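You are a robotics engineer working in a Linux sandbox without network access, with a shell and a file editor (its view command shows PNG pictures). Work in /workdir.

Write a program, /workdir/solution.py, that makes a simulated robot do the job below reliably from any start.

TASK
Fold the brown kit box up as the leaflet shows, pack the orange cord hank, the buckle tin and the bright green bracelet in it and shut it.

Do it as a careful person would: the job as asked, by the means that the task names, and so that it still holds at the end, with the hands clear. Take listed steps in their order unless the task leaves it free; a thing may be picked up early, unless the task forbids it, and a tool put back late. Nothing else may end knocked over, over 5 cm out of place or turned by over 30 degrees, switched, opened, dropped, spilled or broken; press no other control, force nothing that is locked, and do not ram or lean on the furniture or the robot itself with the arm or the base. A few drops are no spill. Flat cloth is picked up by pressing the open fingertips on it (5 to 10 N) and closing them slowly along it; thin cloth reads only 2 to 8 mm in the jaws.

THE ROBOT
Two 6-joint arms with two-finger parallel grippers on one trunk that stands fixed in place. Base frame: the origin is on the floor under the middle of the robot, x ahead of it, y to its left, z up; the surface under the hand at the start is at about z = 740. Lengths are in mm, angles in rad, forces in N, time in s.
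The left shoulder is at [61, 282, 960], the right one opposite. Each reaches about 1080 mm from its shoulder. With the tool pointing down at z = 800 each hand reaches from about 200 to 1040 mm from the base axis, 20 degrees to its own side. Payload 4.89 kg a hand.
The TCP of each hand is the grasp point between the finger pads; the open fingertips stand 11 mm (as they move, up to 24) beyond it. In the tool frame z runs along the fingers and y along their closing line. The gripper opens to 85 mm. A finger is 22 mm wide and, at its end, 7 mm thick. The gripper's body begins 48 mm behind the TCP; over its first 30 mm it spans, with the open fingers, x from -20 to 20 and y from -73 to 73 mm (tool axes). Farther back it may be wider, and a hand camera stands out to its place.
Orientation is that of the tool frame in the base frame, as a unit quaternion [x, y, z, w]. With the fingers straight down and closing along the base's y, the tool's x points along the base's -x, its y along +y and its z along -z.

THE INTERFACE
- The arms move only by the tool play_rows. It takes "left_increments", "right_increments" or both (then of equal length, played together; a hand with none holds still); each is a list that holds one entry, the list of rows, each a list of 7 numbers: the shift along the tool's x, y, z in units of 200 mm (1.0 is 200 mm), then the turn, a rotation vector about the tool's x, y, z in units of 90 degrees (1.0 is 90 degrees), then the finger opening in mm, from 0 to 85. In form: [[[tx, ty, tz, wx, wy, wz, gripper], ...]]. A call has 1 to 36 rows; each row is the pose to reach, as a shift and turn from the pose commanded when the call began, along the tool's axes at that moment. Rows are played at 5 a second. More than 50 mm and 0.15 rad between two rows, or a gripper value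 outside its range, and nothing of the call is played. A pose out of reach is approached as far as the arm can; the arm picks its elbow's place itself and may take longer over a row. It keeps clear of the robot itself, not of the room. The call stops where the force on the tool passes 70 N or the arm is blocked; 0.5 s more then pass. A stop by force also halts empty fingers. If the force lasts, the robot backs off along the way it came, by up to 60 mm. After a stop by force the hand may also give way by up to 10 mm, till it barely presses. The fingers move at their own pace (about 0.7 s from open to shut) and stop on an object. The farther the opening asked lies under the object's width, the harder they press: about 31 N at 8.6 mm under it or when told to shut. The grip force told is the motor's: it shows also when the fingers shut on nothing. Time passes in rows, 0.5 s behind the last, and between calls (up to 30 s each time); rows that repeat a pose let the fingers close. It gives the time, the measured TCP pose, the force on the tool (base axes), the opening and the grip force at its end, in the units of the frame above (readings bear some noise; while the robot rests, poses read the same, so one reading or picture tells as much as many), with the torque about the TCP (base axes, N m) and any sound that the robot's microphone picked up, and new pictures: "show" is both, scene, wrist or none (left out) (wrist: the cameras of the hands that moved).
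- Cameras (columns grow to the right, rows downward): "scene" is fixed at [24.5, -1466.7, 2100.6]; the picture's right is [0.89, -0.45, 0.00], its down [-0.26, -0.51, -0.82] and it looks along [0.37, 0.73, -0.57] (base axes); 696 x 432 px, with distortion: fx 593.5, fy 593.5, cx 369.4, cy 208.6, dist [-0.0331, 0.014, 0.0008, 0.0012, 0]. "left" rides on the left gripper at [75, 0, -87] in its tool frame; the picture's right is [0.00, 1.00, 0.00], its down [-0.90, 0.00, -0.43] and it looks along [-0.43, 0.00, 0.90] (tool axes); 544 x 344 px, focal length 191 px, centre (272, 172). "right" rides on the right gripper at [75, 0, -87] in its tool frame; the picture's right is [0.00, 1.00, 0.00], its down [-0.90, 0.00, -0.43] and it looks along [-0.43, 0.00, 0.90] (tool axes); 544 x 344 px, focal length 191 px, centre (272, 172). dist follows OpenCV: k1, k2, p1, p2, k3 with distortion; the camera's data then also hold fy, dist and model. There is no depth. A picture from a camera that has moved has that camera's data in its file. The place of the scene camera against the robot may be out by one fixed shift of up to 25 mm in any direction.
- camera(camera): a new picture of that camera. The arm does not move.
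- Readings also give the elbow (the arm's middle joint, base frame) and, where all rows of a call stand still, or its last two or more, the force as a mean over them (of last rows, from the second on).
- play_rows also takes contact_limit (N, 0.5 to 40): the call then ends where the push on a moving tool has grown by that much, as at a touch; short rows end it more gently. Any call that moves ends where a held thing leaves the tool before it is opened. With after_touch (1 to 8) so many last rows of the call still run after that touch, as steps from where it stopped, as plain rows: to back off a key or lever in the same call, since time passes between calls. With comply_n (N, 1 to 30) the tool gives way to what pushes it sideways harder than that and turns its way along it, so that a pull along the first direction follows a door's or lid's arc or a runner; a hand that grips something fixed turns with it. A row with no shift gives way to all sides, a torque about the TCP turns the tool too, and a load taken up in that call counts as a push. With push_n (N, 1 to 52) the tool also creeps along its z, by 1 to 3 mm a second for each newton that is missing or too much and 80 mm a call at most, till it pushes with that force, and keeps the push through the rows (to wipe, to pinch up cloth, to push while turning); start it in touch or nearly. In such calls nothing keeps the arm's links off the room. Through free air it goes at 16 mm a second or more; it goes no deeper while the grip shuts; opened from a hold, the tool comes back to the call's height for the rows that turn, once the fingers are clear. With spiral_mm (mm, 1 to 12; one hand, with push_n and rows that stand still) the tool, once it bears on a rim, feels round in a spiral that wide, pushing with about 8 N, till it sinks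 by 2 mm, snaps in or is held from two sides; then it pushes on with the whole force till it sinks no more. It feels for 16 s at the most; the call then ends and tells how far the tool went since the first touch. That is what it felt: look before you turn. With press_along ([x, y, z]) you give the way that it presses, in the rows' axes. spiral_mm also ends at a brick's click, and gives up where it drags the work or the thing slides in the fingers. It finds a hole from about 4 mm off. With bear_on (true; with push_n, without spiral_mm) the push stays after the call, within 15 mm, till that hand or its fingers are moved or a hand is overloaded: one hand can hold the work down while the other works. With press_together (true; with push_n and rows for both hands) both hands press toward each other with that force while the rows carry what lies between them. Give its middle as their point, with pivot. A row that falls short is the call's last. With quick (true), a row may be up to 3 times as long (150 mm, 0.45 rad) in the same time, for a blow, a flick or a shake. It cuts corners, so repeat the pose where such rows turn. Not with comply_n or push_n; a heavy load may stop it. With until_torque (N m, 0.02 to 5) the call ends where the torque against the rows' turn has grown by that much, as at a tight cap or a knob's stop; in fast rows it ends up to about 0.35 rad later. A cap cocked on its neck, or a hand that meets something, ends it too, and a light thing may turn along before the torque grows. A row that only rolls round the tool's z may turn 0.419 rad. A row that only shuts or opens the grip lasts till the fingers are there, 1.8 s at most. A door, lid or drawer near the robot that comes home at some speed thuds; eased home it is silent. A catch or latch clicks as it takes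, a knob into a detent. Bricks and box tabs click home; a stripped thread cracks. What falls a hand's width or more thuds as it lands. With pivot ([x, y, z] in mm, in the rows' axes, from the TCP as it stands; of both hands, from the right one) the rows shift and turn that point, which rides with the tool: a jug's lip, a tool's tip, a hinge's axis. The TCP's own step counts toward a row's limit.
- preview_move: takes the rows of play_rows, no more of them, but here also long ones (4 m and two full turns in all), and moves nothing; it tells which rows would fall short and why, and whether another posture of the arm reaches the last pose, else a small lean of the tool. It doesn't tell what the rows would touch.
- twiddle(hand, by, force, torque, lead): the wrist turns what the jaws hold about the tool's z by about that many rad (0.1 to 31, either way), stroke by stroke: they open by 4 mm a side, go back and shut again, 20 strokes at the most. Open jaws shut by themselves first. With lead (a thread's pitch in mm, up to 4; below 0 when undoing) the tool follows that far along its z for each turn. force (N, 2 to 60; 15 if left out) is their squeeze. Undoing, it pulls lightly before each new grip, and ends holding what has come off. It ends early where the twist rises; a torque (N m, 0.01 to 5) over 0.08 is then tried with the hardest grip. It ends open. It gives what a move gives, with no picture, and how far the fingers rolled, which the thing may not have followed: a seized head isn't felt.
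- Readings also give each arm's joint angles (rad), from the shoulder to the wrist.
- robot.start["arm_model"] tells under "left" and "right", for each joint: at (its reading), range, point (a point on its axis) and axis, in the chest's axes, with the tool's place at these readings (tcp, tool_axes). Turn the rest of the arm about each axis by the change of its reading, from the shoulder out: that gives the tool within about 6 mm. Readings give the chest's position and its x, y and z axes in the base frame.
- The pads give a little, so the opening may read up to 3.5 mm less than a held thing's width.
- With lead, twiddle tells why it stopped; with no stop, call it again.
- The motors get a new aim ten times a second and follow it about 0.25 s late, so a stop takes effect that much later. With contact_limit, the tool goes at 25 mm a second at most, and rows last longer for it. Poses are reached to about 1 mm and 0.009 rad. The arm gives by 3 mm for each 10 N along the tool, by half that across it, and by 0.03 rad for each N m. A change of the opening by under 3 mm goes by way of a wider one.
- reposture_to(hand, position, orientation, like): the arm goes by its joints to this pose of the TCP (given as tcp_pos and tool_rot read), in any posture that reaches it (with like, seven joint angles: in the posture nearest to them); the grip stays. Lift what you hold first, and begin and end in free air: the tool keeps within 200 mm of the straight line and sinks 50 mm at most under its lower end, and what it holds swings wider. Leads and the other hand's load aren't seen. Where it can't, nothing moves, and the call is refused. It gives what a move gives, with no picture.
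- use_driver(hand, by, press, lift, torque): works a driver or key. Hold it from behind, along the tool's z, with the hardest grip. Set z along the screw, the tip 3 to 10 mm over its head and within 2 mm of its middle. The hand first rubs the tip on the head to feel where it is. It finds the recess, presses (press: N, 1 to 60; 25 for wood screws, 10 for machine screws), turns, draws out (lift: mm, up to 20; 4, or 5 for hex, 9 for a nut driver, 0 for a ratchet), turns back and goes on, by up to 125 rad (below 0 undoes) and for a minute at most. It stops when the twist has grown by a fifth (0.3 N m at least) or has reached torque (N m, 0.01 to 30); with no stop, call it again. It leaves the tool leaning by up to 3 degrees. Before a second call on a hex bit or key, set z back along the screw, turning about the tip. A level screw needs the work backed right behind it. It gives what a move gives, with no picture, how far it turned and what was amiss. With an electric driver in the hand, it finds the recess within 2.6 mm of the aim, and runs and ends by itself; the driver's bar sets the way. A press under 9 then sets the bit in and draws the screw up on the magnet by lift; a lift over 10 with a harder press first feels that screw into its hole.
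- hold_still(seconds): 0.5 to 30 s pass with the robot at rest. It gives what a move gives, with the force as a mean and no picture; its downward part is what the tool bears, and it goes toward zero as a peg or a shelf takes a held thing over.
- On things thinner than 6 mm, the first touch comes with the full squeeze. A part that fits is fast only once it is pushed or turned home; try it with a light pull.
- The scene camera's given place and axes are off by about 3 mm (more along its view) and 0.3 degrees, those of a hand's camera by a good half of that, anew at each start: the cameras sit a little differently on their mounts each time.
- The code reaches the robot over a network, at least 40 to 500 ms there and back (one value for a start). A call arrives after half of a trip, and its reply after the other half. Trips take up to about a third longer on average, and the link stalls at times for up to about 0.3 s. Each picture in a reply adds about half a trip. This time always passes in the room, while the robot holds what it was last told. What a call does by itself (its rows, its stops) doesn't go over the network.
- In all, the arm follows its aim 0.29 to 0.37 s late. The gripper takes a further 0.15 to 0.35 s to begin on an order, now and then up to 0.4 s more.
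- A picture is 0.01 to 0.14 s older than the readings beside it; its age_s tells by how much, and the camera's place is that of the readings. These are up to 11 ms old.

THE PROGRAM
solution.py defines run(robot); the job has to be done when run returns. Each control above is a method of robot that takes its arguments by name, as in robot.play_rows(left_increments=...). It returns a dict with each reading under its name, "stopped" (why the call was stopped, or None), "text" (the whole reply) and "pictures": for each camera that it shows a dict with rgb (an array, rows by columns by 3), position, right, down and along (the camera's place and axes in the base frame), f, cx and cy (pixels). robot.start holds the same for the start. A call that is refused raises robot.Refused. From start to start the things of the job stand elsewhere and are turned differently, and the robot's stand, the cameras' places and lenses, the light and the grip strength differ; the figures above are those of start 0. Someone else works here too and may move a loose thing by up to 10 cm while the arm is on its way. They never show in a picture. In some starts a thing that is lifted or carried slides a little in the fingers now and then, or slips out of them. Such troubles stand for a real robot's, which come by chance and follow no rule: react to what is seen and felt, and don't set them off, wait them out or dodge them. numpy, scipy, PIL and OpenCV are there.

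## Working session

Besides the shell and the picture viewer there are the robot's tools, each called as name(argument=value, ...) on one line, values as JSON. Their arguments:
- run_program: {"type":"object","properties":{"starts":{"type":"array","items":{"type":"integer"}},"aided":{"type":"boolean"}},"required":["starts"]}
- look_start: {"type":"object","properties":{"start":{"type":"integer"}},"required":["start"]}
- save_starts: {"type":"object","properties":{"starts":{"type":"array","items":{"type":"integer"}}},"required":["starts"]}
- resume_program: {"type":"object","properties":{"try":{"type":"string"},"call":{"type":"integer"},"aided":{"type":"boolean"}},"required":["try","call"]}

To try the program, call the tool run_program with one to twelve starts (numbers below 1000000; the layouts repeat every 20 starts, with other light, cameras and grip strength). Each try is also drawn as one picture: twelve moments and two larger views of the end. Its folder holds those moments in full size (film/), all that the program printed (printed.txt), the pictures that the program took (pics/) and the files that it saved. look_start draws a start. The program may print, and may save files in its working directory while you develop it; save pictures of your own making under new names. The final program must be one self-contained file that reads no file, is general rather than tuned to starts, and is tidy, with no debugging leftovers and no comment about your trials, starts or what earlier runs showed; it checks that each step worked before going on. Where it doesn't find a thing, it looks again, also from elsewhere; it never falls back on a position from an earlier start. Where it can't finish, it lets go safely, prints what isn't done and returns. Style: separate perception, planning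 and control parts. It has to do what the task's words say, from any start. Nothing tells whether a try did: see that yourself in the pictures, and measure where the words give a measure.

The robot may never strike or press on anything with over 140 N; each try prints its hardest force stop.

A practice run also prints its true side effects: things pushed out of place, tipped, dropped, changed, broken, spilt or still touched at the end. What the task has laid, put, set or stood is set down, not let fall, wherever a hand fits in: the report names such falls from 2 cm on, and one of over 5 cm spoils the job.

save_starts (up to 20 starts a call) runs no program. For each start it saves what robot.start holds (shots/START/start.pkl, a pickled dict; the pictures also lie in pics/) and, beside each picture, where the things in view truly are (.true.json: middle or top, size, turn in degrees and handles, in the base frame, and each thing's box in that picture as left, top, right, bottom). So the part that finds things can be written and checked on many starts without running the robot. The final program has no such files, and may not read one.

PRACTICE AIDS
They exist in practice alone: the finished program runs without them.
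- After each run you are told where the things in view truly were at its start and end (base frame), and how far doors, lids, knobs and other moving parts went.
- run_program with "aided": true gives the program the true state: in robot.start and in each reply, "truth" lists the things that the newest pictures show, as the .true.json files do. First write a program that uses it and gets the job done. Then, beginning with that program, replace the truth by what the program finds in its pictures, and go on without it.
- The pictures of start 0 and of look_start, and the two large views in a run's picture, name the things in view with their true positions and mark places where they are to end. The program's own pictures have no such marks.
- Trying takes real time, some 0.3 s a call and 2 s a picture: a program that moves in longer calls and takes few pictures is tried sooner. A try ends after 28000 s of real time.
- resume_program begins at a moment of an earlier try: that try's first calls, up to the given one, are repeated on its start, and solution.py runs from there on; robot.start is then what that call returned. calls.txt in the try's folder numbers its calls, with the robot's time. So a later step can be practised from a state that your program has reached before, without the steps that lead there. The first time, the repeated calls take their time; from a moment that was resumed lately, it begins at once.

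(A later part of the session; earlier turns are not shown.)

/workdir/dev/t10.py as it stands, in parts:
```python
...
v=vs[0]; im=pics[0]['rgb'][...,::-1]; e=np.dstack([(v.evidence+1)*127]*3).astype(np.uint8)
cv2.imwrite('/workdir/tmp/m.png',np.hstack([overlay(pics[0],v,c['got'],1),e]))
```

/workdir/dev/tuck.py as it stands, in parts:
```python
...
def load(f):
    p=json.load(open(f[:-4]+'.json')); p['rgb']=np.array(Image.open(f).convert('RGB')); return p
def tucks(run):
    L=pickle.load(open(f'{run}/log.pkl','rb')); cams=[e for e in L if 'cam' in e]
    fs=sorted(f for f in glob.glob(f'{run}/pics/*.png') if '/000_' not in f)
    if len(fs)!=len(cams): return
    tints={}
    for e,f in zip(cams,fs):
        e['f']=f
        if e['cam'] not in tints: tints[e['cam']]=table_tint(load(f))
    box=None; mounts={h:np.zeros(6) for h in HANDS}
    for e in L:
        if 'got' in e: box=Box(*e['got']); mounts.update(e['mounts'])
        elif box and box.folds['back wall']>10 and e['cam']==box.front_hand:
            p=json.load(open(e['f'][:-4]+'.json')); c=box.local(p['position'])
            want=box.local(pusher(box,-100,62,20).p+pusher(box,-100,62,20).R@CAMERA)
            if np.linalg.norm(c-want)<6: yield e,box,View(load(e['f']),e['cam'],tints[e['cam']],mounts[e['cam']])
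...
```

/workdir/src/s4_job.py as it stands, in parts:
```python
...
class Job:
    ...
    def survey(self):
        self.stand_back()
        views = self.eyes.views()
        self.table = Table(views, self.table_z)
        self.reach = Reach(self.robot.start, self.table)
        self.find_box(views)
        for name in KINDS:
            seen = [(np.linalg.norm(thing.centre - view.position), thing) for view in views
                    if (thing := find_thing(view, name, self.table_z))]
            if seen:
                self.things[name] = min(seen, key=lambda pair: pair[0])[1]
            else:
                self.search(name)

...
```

run_program(starts=[130,131,132,133,134,135,136,137,138,139])

```text
start 130: the program ran to its end; ended at 815 s after 345 calls; force stops 0; side effects: none; picture: runs/080_start130/film.png
truly, at the start (base frame, mm): brown kit box middle [734.0, 59.0, 741.0], turned -26.0 degrees; orange cord hank middle [787.0, 487.0, 750.0], turned 44.0 degrees; brown kit box inside top [734.0, 61.0, 743.0], turned -26.0 degrees; buckle tin middle [848.0, -209.0, 749.0], turned -76.0 degrees; bright green bracelet middle [834.0, -330.0, 749.0], turned 27.0 degrees; brown kit box inner wall middle [666.0, -79.0, 741.0], turned to 0.0 degrees (shut 90.0, open 0.0); brown kit box wall top middle [678.0, -55.0, 741.0], turned to -0.0 degrees (shut 90.0, open 0.0); brown kit box left front ear middle [590.0, 15.0, 741.0], turned to -0.0 degrees (shut 90.0, open 0.0); brown kit box left lid wing middle [730.0, 281.0, 741.0], turned to 0.0 degrees (shut 90.0, open 0.0); brown kit box front wall middle [690.0, -31.0, 741.0], turned to -0.0 degrees (shut 90.0, open 0.0); brown kit box left back ear middle [678.0, 197.0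, 741.0], turned to 0.0 degrees (shut 90.0, open 0.0); brown kit box left side middle [634.0, 107.0, 741.0], turned to 0.0 degrees (shut 90.0, open 0.0); brown kit box right front ear middle [788.0, -81.0, 741.0], turned to -0.0 degrees (shut 90.0, open 0.0); brown kit box lid middle [819.0, 235.0, 741.0], turned to 0.0 degrees (shut 90.0, open 0.0); brown kit box back wall middle [777.0, 149.0, 741.0], turned to -0.0 degrees (shut 90.0, open 0.0); brown kit box lid flap middle [859.0, 316.0, 741.0], turned to 0.0 degrees (shut 90.0, open 0.0)
truly, at the end (base frame, mm): brown kit box inside top [695.0, -2.0, 743.0], turned -2.0 degrees; brown kit box wall top middle [693.0, -78.0, 788.0], turned to 90.7 degrees (shut 90.0, open 0.0)
truly, parts that move: brown kit box inner wall turns from 90 (shut) to 0 (open) degrees: 0 at the start, 0 to 103 on the way, 88.5 at the end; brown kit box wall top turns from 90 (shut) to 0 (open) degrees: -0 at the start, -0 to 98.1 on the way, 90.7 at the end; brown kit box left front ear turns from 90 (shut) to 0 (open) degrees: -0 at the start, -61.9 to 166.2 on the way, 89.6 at the end; brown kit box left lid wing turns from 90 (shut) to 0 (open) degrees: 0 at the start, -0.6 to 159 on the way, 93.5 at the end; brown kit box front wall turns from 90 (shut) to 0 (open) degrees: -0 at the start, -0.1 to 90.5 on the way, 89.4 at the end; brown kit box left back ear turns from 90 (shut) to 0 (open) degrees: 0 at the start, -61.9 to 167.5 on the way, 89.5 at the end; brown kit box left side turns from 90 (shut) to 0 (open) degrees: 0 at the start, -0.6 to 155.6 on the way, 91.4 at the end; brown kit box right front ear turns from 90 (shut) to 0 (open) degrees: -0 at the start, -68.4 to 166.2 on the way, 89.6 at the end
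The box is folded, packed and shut.

start 131: the program ran to its end; ended at 828 s after 369 calls; force stops 0; side effects: none; picture: runs/080_start131/film.png
truly, at the start (base frame, mm): brown kit box middle [818.0, 98.0, 741.0], turned 149.0 degrees; orange cord hank middle [887.0, 475.0, 750.0], turned 85.0 degrees; brown kit box inside top [817.0, 96.0, 743.0], turned 149.0 degrees; buckle tin middle [782.0, -246.0, 749.0], turned -146.0 degrees; bright green bracelet middle [913.0, -189.0, 749.0], turned -162.0 degrees; brown kit box lid flap middle [671.0, -148.0, 741.0], turned to 0.0 degrees (shut 90.0, open 0.0); brown kit box right front ear middle [776.0, 242.0, 741.0], turned to -0.0 degrees (shut 90.0, open 0.0); brown kit box right lid wing middle [630.0, -21.0, 741.0], turned to 0.0 degrees (shut 90.0, open 0.0); brown kit box lid middle [718.0, -70.0, 741.0], turned to 0.0 degrees (shut 90.0, open 0.0); brown kit box right side middle [723.0, 154.0, 741.0], turned to 0.0 degrees (shut 90.0, open 0.0); brown kit box inner wall middle [896.0, 230.0, 741.0], turned to 0.0 degrees (shut 90.0, open 0.0); brown kit box left lid wing middle [802.0, -124.0, 741.0], turned to 0.0 degrees (shut 90.0, open 0.0); brown kit box wall top middle [883.0, 207.0, 741.0], turned to -0.0 degrees (shut 90.0, open 0.0); brown kit box front wall middle [869.0, 184.0, 741.0], turned to -0.0 degrees (shut 90.0, open 0.0); brown kit box right back ear middle [672.0, 68.0, 741.0], turned to 0.0 degrees (shut 90.0, open 0.0); brown kit box back wall middle [766.0, 12.0, 741.0], turned to -0.0 degrees (shut 90.0, open 0.0)
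truly, at the end (base frame, mm): brown kit box inside top [740.0, -5.0, 743.0], turned -180.0 degrees
truly, parts that move: brown kit box lid flap turns from 90 (shut) to 0 (open) degrees: 0 at the start, 0 to 109.6 on the way, 85.7 at the end; brown kit box right front ear turns from 90 (shut) to 0 (open) degrees: -0 at the start, -63.8 to 163.8 on the way, 89.6 at the end; brown kit box right lid wing turns from 90 (shut) to 0 (open) degrees: 0 at the start, -1.7 to 159.5 on the way, 93.8 at the end; brown kit box lid turns from 90 (shut) to 0 (open) degrees: 0 at the start, -0.3 to 93.9 on the way, 93.9 at the end; brown kit box right side turns from 90 (shut) to 0 (open) degrees: 0 at the start, -1.1 to 156.2 on the way, 90.4 at the end; brown kit box inner wall turns from 90 (shut) to 0 (open) degrees: 0 at the start, 0 to 110.1 on the way, 91.4 at the end; brown kit box left lid wing turns from 90 (shut) to 0 (open) degrees: 0 at the start, 0 to 158.5 on the way, 93.2 at the end; brown kit box wall top turns from 90 (shut) to 0 (open) degrees: -0 at the start, -0 to 98.1 on the way, 87.8 at the end
The box is folded, packed and shut.

start 132: the program ran to its end; ended at 876 s after 358 calls; force stops 0; side effects: none; picture: runs/080_start132/film.png
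truly, at the start (base frame, mm): brown kit box middle [739.0, -50.0, 741.0], turned -30.0 degrees; orange cord hank middle [772.0, 295.0, 750.0], turned -112.0 degrees; brown kit box inside top [740.0, -49.0, 743.0], turned -30.0 degrees; buckle tin middle [755.0, -311.0, 749.0], turned 6.0 degrees; bright green bracelet middle [909.0, -359.0, 749.0], turned 0.0 degrees; brown kit box inner wall middle [662.0, -183.0, 741.0], turned to 0.0 degrees (shut 90.0, open 0.0); brown kit box wall top middle [676.0, -161.0, 741.0], turned to -0.0 degrees (shut 90.0, open 0.0); brown kit box front wall middle [689.0, -137.0, 741.0], turned to -0.0 degrees (shut 90.0, open 0.0); brown kit box left front ear middle [592.0, -84.0, 741.0], turned to -0.0 degrees (shut 90.0, open 0.0); brown kit box right front ear middle [783.0, -194.0, 741.0], turned to -0.0 degrees (shut 90.0, open 0.0); brown kit box left back ear middle [693.0, 91.0, 741.0], turned to 0.0 degrees (shut 90.0, open 0.0); brown kit box left lid wing middle [751.0, 171.0, 741.0], turned to 0.0 degrees (shut 90.0, open 0.0); brown kit box left side middle [643.0, 5.0, 741.0], turned to 0.0 degrees (shut 90.0, open 0.0); brown kit box lid middle [836.0, 119.0, 741.0], turned to 0.0 degrees (shut 90.0, open 0.0); brown kit box back wall middle [789.0, 37.0, 741.0], turned to -0.0 degrees (shut 90.0, open 0.0); brown kit box right side middle [834.0, -105.0, 741.0], turned to 0.0 degrees (shut 90.0, open 0.0)
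truly, at the end (base frame, mm): brown kit box inside top [696.0, 1.0, 743.0], turned -2.0 degrees; brown kit box wall top middle [693.0, -75.0, 789.0], turned to 89.1 degrees (shut 90.0, open 0.0)
truly, parts that move: brown kit box inner wall turns from 90 (shut) to 0 (open) degrees: 0 at the start, 0 to 108.7 on the way, 90.1 at the end; brown kit box wall top turns from 90 (shut) to 0 (open) degrees: -0 at the start, -0 to 97.7 on the way, 89.1 at the end; brown kit box front wall turns from 90 (shut) to 0 (open) degrees: -0 at the start, -0 to 90.6 on the way, 89.4 at the end; brown kit box left front ear turns from 90 (shut) to 0 (open) degrees: -0 at the start, -53.8 to 162.8 on the way, 89.6 at the end; brown kit box right front ear turns from 90 (shut) to 0 (open) degrees: -0 at the start, -68.4 to 165.3 on the way, 89.6 at the end; brown kit box left back ear turns from 90 (shut) to 0 (open) degrees: 0 at the start, -53.8 to 162.4 on the way, 89.5 at the end; brown kit box left lid wing turns from 90 (shut) to 0 (open) degrees: 0 at the start, -0.4 to 158.1 on the way, 93.4 at the end; brown kit box left side turns from 90 (shut) to 0 (open) degrees: 0 at the start, -0.7 to 153.1 on the way, 91.2 at the end
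The box is folded, packed and shut.

start 133: the program ran to its end; ended at 823 s after 340 calls; force stops 0; side effects: none; picture: runs/080_start133/film.png
truly, at the start (base frame, mm): brown kit box middle [809.0, 34.0, 741.0], turned 29.0 degrees; orange cord hank middle [902.0, 372.0, 750.0], turned 20.0 degrees; brown kit box inside top [808.0, 35.0, 743.0], turned 29.0 degrees; buckle tin middle [916.0, -201.0, 749.0], turned 98.0 degrees; bright green bracelet middle [780.0, -203.0, 749.0], turned 152.0 degrees; brown kit box lid flap middle [672.0, 284.0, 741.0], turned to 0.0 degrees (shut 90.0, open 0.0); brown kit box lid middle [715.0, 205.0, 741.0], turned to -0.0 degrees (shut 90.0, open 0.0); brown kit box right lid wing middle [802.0, 256.0, 741.0], turned to 0.0 degrees (shut 90.0, open 0.0); brown kit box left front ear middle [762.0, -109.0, 741.0], turned to -0.0 degrees (shut 90.0, open 0.0); brown kit box left lid wing middle [626.0, 160.0, 741.0], turned to 0.0 degrees (shut 90.0, open 0.0); brown kit box back wall middle [761.0, 122.0, 741.0], turned to -0.0 degrees (shut 90.0, open 0.0); brown kit box right back ear middle [858.0, 174.0, 741.0], turned to 0.0 degrees (shut 90.0, open 0.0); brown kit box left side middle [713.0, -19.0, 741.0], turned to 0.0 degrees (shut 90.0, open 0.0); brown kit box inner wall middle [883.0, -101.0, 741.0], turned to 0.0 degrees (shut 90.0, open 0.0); brown kit box left back ear middle [665.0, 69.0, 741.0], turned to 0.0 degrees (shut 90.0, open 0.0); brown kit box wall top middle [870.0, -78.0, 741.0], turned to -0.0 degrees (shut 90.0, open 0.0)
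truly, at the end (base frame, mm): brown kit box inside top [746.0, 2.0, 743.0], turned -1.0 degrees
truly, parts that move: brown kit box lid flap turns from 90 (shut) to 0 (open) degrees: 0 at the start, 0 to 108.2 on the way, 85.7 at the end; brown kit box lid turns from 90 (shut) to 0 (open) degrees: -0 at the start, -0.2 to 94 on the way, 94 at the end; brown kit box right lid wing turns from 90 (shut) to 0 (open) degrees: 0 at the start, 0 to 159.6 on the way, 93.8 at the end; brown kit box left front ear turns from 90 (shut) to 0 (open) degrees: -0 at the start, -57.3 to 165.5 on the way, 89.6 at the end; brown kit box left lid wing turns from 90 (shut) to 0 (open) degrees: 0 at the start, -2.4 to 161.5 on the way, 94.9 at the end; brown kit box back wall turns from 90 (shut) to 0 (open) degrees: -0 at the start, -0.5 to 90.7 on the way, 87.4 at the end; brown kit box right back ear turns from 90 (shut) to 0 (open) degrees: 0 at the start, -54.9 to 164.6 on the way, 89.4 at the end; brown kit box left side turns from 90 (shut) to 0 (open) degrees: 0 at the start, -1.8 to 153.9 on the way, 91.1 at the end
The box is folded, packed and shut.

start 134: the program ran to its end; ended at 959 s after 370 calls; force stops 0; side effects: none; picture: runs/080_start134/film.png
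truly, at the start (base frame, mm): brown kit box middle [766.0, -78.0, 741.0], turned -10.0 degrees; orange cord hank middle [679.0, 281.0, 750.0], turned 43.0 degrees; brown kit box inside top [767.0, -76.0, 743.0], turned -10.0 degrees; buckle tin middle [777.0, -325.0, 749.0], turned 146.0 degrees; bright green bracelet middle [904.0, -292.0, 749.0], turned 122.0 degrees; brown kit box left lid wing middle [701.0, 134.0, 741.0], turned to 0.0 degrees (shut 90.0, open 0.0); brown kit box left back ear middle [675.0, 39.0, 741.0], turned to 0.0 degrees (shut 90.0, open 0.0); brown kit box lid flap middle [814.0, 204.0, 741.0], turned to 0.0 degrees (shut 90.0, open 0.0); brown kit box lid middle [799.0, 114.0, 741.0], turned to 0.0 degrees (shut 90.0, open 0.0); brown kit box inner wall middle [741.0, -230.0, 741.0], turned to 0.0 degrees (shut 90.0, open 0.0); brown kit box wall top middle [745.0, -203.0, 741.0], turned to -0.0 degrees (shut 90.0, open 0.0); brown kit box left front ear middle [641.0, -161.0, 741.0], turned to -0.0 degrees (shut 90.0, open 0.0); brown kit box back wall middle [783.0, 21.0, 741.0], turned to -0.0 degrees (shut 90.0, open 0.0); brown kit box front wall middle [750.0, -177.0, 741.0], turned to -0.0 degrees (shut 90.0, open 0.0); brown kit box left side middle [658.0, -60.0, 741.0], turned to 0.0 degrees (shut 90.0, open 0.0); brown kit box right lid wing middle [898.0, 101.0, 741.0], turned to 0.0 degrees (shut 90.0, open 0.0)
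truly, at the end (base frame, mm): brown kit box inside top [694.0, -4.0, 743.0], turned -2.0 degrees; brown kit box wall top middle [692.0, -79.0, 789.0], turned to 90.0 degrees (shut 90.0, open 0.0)
truly, parts that move: brown kit box left lid wing turns from 90 (shut) to 0 (open) degrees: 0 at the start, -0.3 to 158.2 on the way, 93.5 at the end; brown kit box left back ear turns from 90 (shut) to 0 (open) degrees: 0 at the start, -57.3 to 166.1 on the way, 89.5 at the end; brown kit box lid flap turns from 90 (shut) to 0 (open) degrees: 0 at the start, 0 to 112.3 on the way, 86.7 at the end; brown kit box lid turns from 90 (shut) to 0 (open) degrees: 0 at the start, -0.2 to 92.9 on the way, 92.9 at the end; brown kit box inner wall turns from 90 (shut) to 0 (open) degrees: 0 at the start, 0 to 109.9 on the way, 89.1 at the end; brown kit box wall top turns from 90 (shut) to 0 (open) degrees: -0 at the start, -0 to 97.8 on the way, 90 at the end; brown kit box left front ear turns from 90 (shut) to 0 (open) degrees: -0 at the start, -57.3 to 163.3 on the way, 89.6 at the end; brown kit box back wall turns from 90 (shut) to 0 (open) degrees: -0 at the start, -0.8 to 90.7 on the way, 87.3 at the end
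The box is folded, packed and shut.

start 135: the program ran to its end; ended at 922 s after 386 calls; force stops 0; side effects: none; picture: runs/080_start135/film.png
truly, at the start (base frame, mm): brown kit box middle [772.0, -33.0, 741.0], turned -140.0 degrees; orange cord hank middle [827.0, 403.0, 750.0], turned 37.0 degrees; brown kit box inside top [773.0, -34.0, 743.0], turned -140.0 degrees; buckle tin middle [696.0, -230.0, 749.0], turned -106.0 degrees; bright green bracelet middle [769.0, -343.0, 749.0], turned 167.0 degrees; brown kit box right lid wing middle [824.0, -249.0, 741.0], turned to 0.0 degrees (shut 90.0, open 0.0); brown kit box right back ear middle [753.0, -180.0, 741.0], turned to 0.0 degrees (shut 90.0, open 0.0); brown kit box right side middle [688.0, -104.0, 741.0], turned to 0.0 degrees (shut 90.0, open 0.0); brown kit box lid middle [898.0, -182.0, 741.0], turned to 0.0 degrees (shut 90.0, open 0.0); brown kit box back wall middle [837.0, -109.0, 741.0], turned to -0.0 degrees (shut 90.0, open 0.0); brown kit box inner wall middle [673.0, 84.0, 741.0], turned to 0.0 degrees (shut 90.0, open 0.0); brown kit box lid flap middle [957.0, -251.0, 741.0], turned to 0.0 degrees (shut 90.0, open 0.0); brown kit box wall top middle [690.0, 64.0, 741.0], turned to -0.0 degrees (shut 90.0, open 0.0); brown kit box right front ear middle [622.0, -26.0, 741.0], turned to -0.0 degrees (shut 90.0, open 0.0); brown kit box front wall middle [707.0, 44.0, 741.0], turned to -0.0 degrees (shut 90.0, open 0.0); brown kit box left front ear middle [790.0, 116.0, 741.0], turned to -0.0 degrees (shut 90.0, open 0.0)
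truly, at the end (base frame, mm): brown kit box inside top [697.0, 7.0, 743.0], turned -178.0 degrees; brown kit box wall top middle [695.0, 82.0, 788.0], turned to 91.0 degrees (shut 90.0, open 0.0)
truly, parts that move: brown kit box right lid wing turns from 90 (shut) to 0 (open) degrees: 0 at the start, -1.5 to 160.3 on the way, 94.5 at the end; brown kit box right back ear turns from 90 (shut) to 0 (open) degrees: 0 at the start, -62.3 to 162.8 on the way, 89.4 at the end; brown kit box right side turns from 90 (shut) to 0 (open) degrees: 0 at the start, -0.5 to 155.7 on the way, 90 at the end; brown kit box lid turns from 90 (shut) to 0 (open) degrees: 0 at the start, -0.4 to 93.9 on the way, 93.9 at the end; brown kit box back wall turns from 90 (shut) to 0 (open) degrees: -0 at the start, -0.5 to 90.9 on the way, 87.4 at the end; brown kit box inner wall turns from 90 (shut) to 0 (open) degrees: 0 at the start, 0 to 109.1 on the way, 88.2 at the end; brown kit box lid flap turns from 90 (shut) to 0 (open) degrees: 0 at the start, 0 to 108.8 on the way, 85.8 at the end; brown kit box wall top turns from 90 (shut) to 0 (open) degrees: -0 at the start, -0 to 97.7 on the way, 91 at the end
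The box is folded, packed and shut.

start 136: the program ran to its end; ended at 929 s after 361 calls; force stops 0; side effects: none; picture: runs/080_start136/film.png
truly, at the start (base frame, mm): brown kit box middle [809.0, 2.0, 741.0], turned 23.0 degrees; orange cord hank middle [932.0, 300.0, 750.0], turned -25.0 degrees; brown kit box inside top [808.0, 3.0, 743.0], turned 23.0 degrees; buckle tin middle [689.0, -251.0, 749.0], turned 102.0 degrees; bright green bracelet middle [883.0, -274.0, 749.0], turned -150.0 degrees; brown kit box lid flap middle [699.0, 265.0, 741.0], turned to 0.0 degrees (shut 90.0, open 0.0); brown kit box lid middle [734.0, 182.0, 741.0], turned to 0.0 degrees (shut 90.0, open 0.0); brown kit box left lid wing middle [640.0, 146.0, 741.0], turned to 0.0 degrees (shut 90.0, open 0.0); brown kit box right lid wing middle [825.0, 223.0, 741.0], turned to 0.0 degrees (shut 90.0, open 0.0); brown kit box back wall middle [770.0, 94.0, 741.0], turned to -0.0 degrees (shut 90.0, open 0.0); brown kit box left back ear middle [669.0, 51.0, 741.0], turned to 0.0 degrees (shut 90.0, open 0.0); brown kit box right back ear middle [872.0, 136.0, 741.0], turned to 0.0 degrees (shut 90.0, open 0.0); brown kit box left side middle [707.0, -41.0, 741.0], turned to 0.0 degrees (shut 90.0, open 0.0); brown kit box right side middle [910.0, 44.0, 741.0], turned to 0.0 degrees (shut 90.0, open 0.0); brown kit box left front ear middle [747.0, -135.0, 741.0], turned to -0.0 degrees (shut 90.0, open 0.0)
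truly, at the end (base frame, mm): brown kit box inside top [679.0, 0.0, 743.0], turned -1.0 degrees; brown kit box wall top middle [679.0, -75.0, 789.0], turned to 89.3 degrees (shut 90.0, open 0.0)
truly, parts that move: brown kit box lid flap turns from 90 (shut) to 0 (open) degrees: 0 at the start, 0 to 107.4 on the way, 86 at the end; brown kit box lid turns from 90 (shut) to 0 (open) degrees: 0 at the start, -0.2 to 93.7 on the way, 93.7 at the end; brown kit box left lid wing turns from 90 (shut) to 0 (open) degrees: 0 at the start, -0.1 to 159.7 on the way, 94.2 at the end; brown kit box right lid wing turns from 90 (shut) to 0 (open) degrees: 0 at the start, 0 to 161.2 on the way, 95.1 at the end; brown kit box back wall turns from 90 (shut) to 0 (open) degrees: -0 at the start, -1 to 90.7 on the way, 87.4 at the end; brown kit box left back ear turns from 90 (shut) to 0 (open) degrees: 0 at the start, -60.3 to 163.3 on the way, 89.5 at the end; brown kit box right back ear turns from 90 (shut) to 0 (open) degrees: 0 at the start, -68.3 to 163.4 on the way, 89.5 at the end; brown kit box left side turns from 90 (shut) to 0 (open) degrees: 0 at the start, -0.4 to 155.1 on the way, 91 at the end
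The box is folded, packed and shut.

start 137: the program ran to its end; ended at 854 s after 362 calls; force stops 0; side effects: none; picture: runs/080_start137/film.png
truly, at the start (base frame, mm): brown kit box middle [820.0, 1.0, 741.0], turned -7.0 degrees; orange cord hank middle [912.0, 544.0, 750.0], turned 27.0 degrees; brown kit box inside top [820.0, 3.0, 743.0], turned -7.0 degrees; buckle tin middle [858.0, -270.0, 749.0], turned 108.0 degrees; bright green bracelet middle [1042.0, -85.0, 749.0], turned 7.0 degrees; brown kit box left lid wing middle [745.0, 211.0, 741.0], turned to 0.0 degrees (shut 90.0, open 0.0); brown kit box left front ear middle [697.0, -86.0, 741.0], turned to -0.0 degrees (shut 90.0, open 0.0); brown kit box left back ear middle [723.0, 114.0, 741.0], turned to 0.0 degrees (shut 90.0, open 0.0); brown kit box inner wall middle [800.0, -151.0, 741.0], turned to 0.0 degrees (shut 90.0, open 0.0); brown kit box wall top middle [803.0, -125.0, 741.0], turned to -0.0 degrees (shut 90.0, open 0.0); brown kit box front wall middle [807.0, -98.0, 741.0], turned to -0.0 degrees (shut 90.0, open 0.0); brown kit box lid flap middle [856.0, 285.0, 741.0], turned to 0.0 degrees (shut 90.0, open 0.0); brown kit box lid middle [844.0, 195.0, 741.0], turned to 0.0 degrees (shut 90.0, open 0.0); brown kit box left side middle [710.0, 15.0, 741.0], turned to 0.0 degrees (shut 90.0, open 0.0); brown kit box back wall middle [832.0, 101.0, 741.0], turned to -0.0 degrees (shut 90.0, open 0.0); brown kit box right front ear middle [916.0, -114.0, 741.0], turned to -0.0 degrees (shut 90.0, open 0.0)
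truly, at the end (base frame, mm): brown kit box inside top [741.0, 0.0, 743.0], turned -1.0 degrees
truly, parts that move: brown kit box left lid wing turns from 90 (shut) to 0 (open) degrees: 0 at the start, -1.3 to 157.2 on the way, 92.4 at the end; brown kit box left front ear turns from 90 (shut) to 0 (open) degrees: -0 at the start, -52.7 to 163.7 on the way, 89.6 at the end; brown kit box left back ear turns from 90 (shut) to 0 (open) degrees: 0 at the start, -52.6 to 164.5 on the way, 89.4 at the end; brown kit box inner wall turns from 90 (shut) to 0 (open) degrees: 0 at the start, 0 to 109.7 on the way, 89 at the end; brown kit box wall top turns from 90 (shut) to 0 (open) degrees: -0 at the start, -0 to 97.6 on the way, 90.2 at the end; brown kit box front wall turns from 90 (shut) to 0 (open) degrees: -0 at the start, -0 to 90.5 on the way, 89.4 at the end; brown kit box lid flap turns from 90 (shut) to 0 (open) degrees: 0 at the start, 0 to 108.8 on the way, 86 at the end; brown kit box lid turns from 90 (shut) to 0 (open) degrees: 0 at the start, -0.4 to 93.6 on the way, 93.6 at the end
The box is folded, packed and shut.

start 138: the program ran to its end; ended at 872 s after 380 calls; force stops 0; side effects: none; picture: runs/080_start138/film.png
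truly, at the start (base frame, mm): brown kit box middle [819.0, 33.0, 741.0], turned 9.0 degrees; orange cord hank middle [995.0, 408.0, 750.0], turned 167.0 degrees; brown kit box inside top [819.0, 35.0, 743.0], turned 9.0 degrees; buckle tin middle [715.0, -321.0, 749.0], turned 101.0 degrees; bright green bracelet middle [1020.0, -161.0, 749.0], turned 126.0 degrees; brown kit box left lid wing middle [691.0, 215.0, 741.0], turned to 0.0 degrees (shut 90.0, open 0.0); brown kit box left front ear middle [726.0, -84.0, 741.0], turned to -0.0 degrees (shut 90.0, open 0.0); brown kit box left back ear middle [696.0, 116.0, 741.0], turned to 0.0 degrees (shut 90.0, open 0.0); brown kit box lid flap middle [777.0, 316.0, 741.0], turned to 0.0 degrees (shut 90.0, open 0.0); brown kit box lid middle [790.0, 226.0, 741.0], turned to 0.0 degrees (shut 90.0, open 0.0); brown kit box left side middle [710.0, 17.0, 741.0], turned to 0.0 degrees (shut 90.0, open 0.0); brown kit box back wall middle [804.0, 132.0, 741.0], turned to -0.0 degrees (shut 90.0, open 0.0); brown kit box inner wall middle [842.0, -119.0, 741.0], turned to 0.0 degrees (shut 90.0, open 0.0); brown kit box wall top middle [838.0, -92.0, 741.0], turned to -0.0 degrees (shut 90.0, open 0.0); brown kit box front wall middle [834.0, -66.0, 741.0], turned to -0.0 degrees (shut 90.0, open 0.0); brown kit box right lid wing middle [889.0, 244.0, 741.0], turned to 0.0 degrees (shut 90.0, open 0.0)
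truly, at the end (base frame, mm): brown kit box inside top [695.0, -3.0, 743.0], turned 0.0 degrees; brown kit box wall top middle [694.0, -78.0, 788.0], turned to 90.7 degrees (shut 90.0, open 0.0)
truly, parts that move: brown kit box left lid wing turns from 90 (shut) to 0 (open) degrees: 0 at the start, -0.4 to 160.3 on the way, 92.6 at the end; brown kit box left front ear turns from 90 (shut) to 0 (open) degrees: -0 at the start, -55.1 to 164.8 on the way, 89.6 at the end; brown kit box left back ear turns from 90 (shut) to 0 (open) degrees: 0 at the start, -55.1 to 166.7 on the way, 89.4 at the end; brown kit box lid flap turns from 90 (shut) to 0 (open) degrees: 0 at the start, 0 to 110.5 on the way, 85.6 at the end; brown kit box lid turns from 90 (shut) to 0 (open) degrees: 0 at the start, -0.2 to 94.1 on the way, 94.1 at the end; brown kit box left side turns from 90 (shut) to 0 (open) degrees: 0 at the start, -0.6 to 154.1 on the way, 90 at the end; brown kit box back wall turns from 90 (shut) to 0 (open) degrees: -0 at the start, -0.8 to 90.7 on the way, 87.4 at the end; brown kit box inner wall turns from 90 (shut) to 0 (open) degrees: 0 at the start, 0 to 109.1 on the way, 88.4 at the end
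The box is folded, packed and shut.

start 139: the program ran to its end; ended at 907 s after 333 calls; force stops 0; side effects: none; picture: runs/080_start139/film.png
truly, at the start (base frame, mm): brown kit box middle [801.0, 32.0, 741.0], turned -1.0 degrees; orange cord hank middle [799.0, 419.0, 750.0], turned 171.0 degrees; brown kit box inside top [801.0, 34.0, 743.0], turned -1.0 degrees; buckle tin middle [847.0, -226.0, 749.0], turned -56.0 degrees; bright green bracelet middle [955.0, -138.0, 749.0], turned 143.0 degrees; brown kit box left lid wing middle [704.0, 232.0, 741.0], turned to 0.0 degrees (shut 90.0, open 0.0); brown kit box left front ear middle [690.0, -69.0, 741.0], turned to -0.0 degrees (shut 90.0, open 0.0); brown kit box lid flap middle [805.0, 318.0, 741.0], turned to 0.0 degrees (shut 90.0, open 0.0); brown kit box inner wall middle [799.0, -121.0, 741.0], turned to 0.0 degrees (shut 90.0, open 0.0); brown kit box left back ear middle [692.0, 134.0, 741.0], turned to 0.0 degrees (shut 90.0, open 0.0); brown kit box lid middle [804.0, 228.0, 741.0], turned to 0.0 degrees (shut 90.0, open 0.0); brown kit box wall top middle [800.0, -95.0, 741.0], turned to -0.0 degrees (shut 90.0, open 0.0); brown kit box front wall middle [800.0, -68.0, 741.0], turned to -0.0 degrees (shut 90.0, open 0.0); brown kit box back wall middle [802.0, 133.0, 741.0], turned to -0.0 degrees (shut 90.0, open 0.0); brown kit box left side middle [691.0, 34.0, 741.0], turned to 0.0 degrees (shut 90.0, open 0.0); brown kit box right lid wing middle [904.0, 229.0, 741.0], turned to 0.0 degrees (shut 90.0, open 0.0)
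truly, at the end (base frame, mm): brown kit box inside top [744.0, 2.0, 743.0], turned 0.0 degrees
truly, parts that move: brown kit box left lid wing turns from 90 (shut) to 0 (open) degrees: 0 at the start, -2.1 to 158.8 on the way, 93.5 at the end; brown kit box left front ear turns from 90 (shut) to 0 (open) degrees: -0 at the start, -50.8 to 164.3 on the way, 89.6 at the end; brown kit box lid flap turns from 90 (shut) to 0 (open) degrees: 0 at the start, 0 to 111 on the way, 85.8 at the end; brown kit box inner wall turns from 90 (shut) to 0 (open) degrees: 0 at the start, 0 to 108.7 on the way, 88.6 at the end; brown kit box left back ear turns from 90 (shut) to 0 (open) degrees: 0 at the start, -50.7 to 163.5 on the way, 89.4 at the end; brown kit box lid turns from 90 (shut) to 0 (open) degrees: 0 at the start, -0.2 to 93.9 on the way, 93.8 at the end; brown kit box wall top turns from 90 (shut) to 0 (open) degrees: -0 at the start, -0 to 98 on the way, 90.5 at the end; brown kit box front wall turns from 90 (shut) to 0 (open) degrees: -0 at the start, -0.1 to 90.5 on the way, 89.4 at the end
The box is folded, packed and shut.
```

```bash
cd /workdir && cat > dev/last.py <<'EOF'
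# last.py RUNPREFIX: for each start, the picture that shows the packed box best and the last close look at the shut box
import sys,glob,os,json,numpy as np,cv2
from PIL import Image
rows=[]
for run in sorted(glob.glob(f'/workdir/runs/{sys.argv[1]}_*')):
    fs=sorted(f for f in glob.glob(run+'/pics/*.png') if '/000_' not in f)
    def score(f):
        a=np.asarray(Image.open(f).convert('RGB')).astype(int); j=json.load(open(f[:-3]+'json'))
        return j,a
    tail=fs[-22:]; infos=[score(f) for f in tail]
    def z(j): return j['position'][2]
    # contents: the view straight over the box at 330 mm
    c=[(f,j,a) for f,(j,a) in zip(tail,infos) if abs(z(j)-1070)<12 and abs(j['position'][1])<40]
    s=[(f,j,a) for f,(j,a) in zip(tail,infos) if abs(z(j)-985)<12]
    A=c[-1][2][40:250,150:400] if c else np.zeros((210,250,3),int)
    B=s[-1][2][20:230,147:397] if s else np.zeros((210,250,3),int)
    im=np.vstack([A,B]).astype(np.uint8).copy(); cv2.putText(im,run[-3:],(3,15),0,0.6,(255,0,0),2); rows.append(im)
while len(rows)%5: rows.append(np.zeros_like(rows[0]))
M=np.vstack([np.hstack(rows[i:i+5]) for i in range(0,len(rows),5)])
Image.fromarray(M).resize((int(M.shape[1]*1.25),int(M.shape[0]*1.25)),Image.LANCZOS).save('/workdir/tmp/m.png')
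EOF
python3 dev/last.py 080
```

```text
(no output)
```

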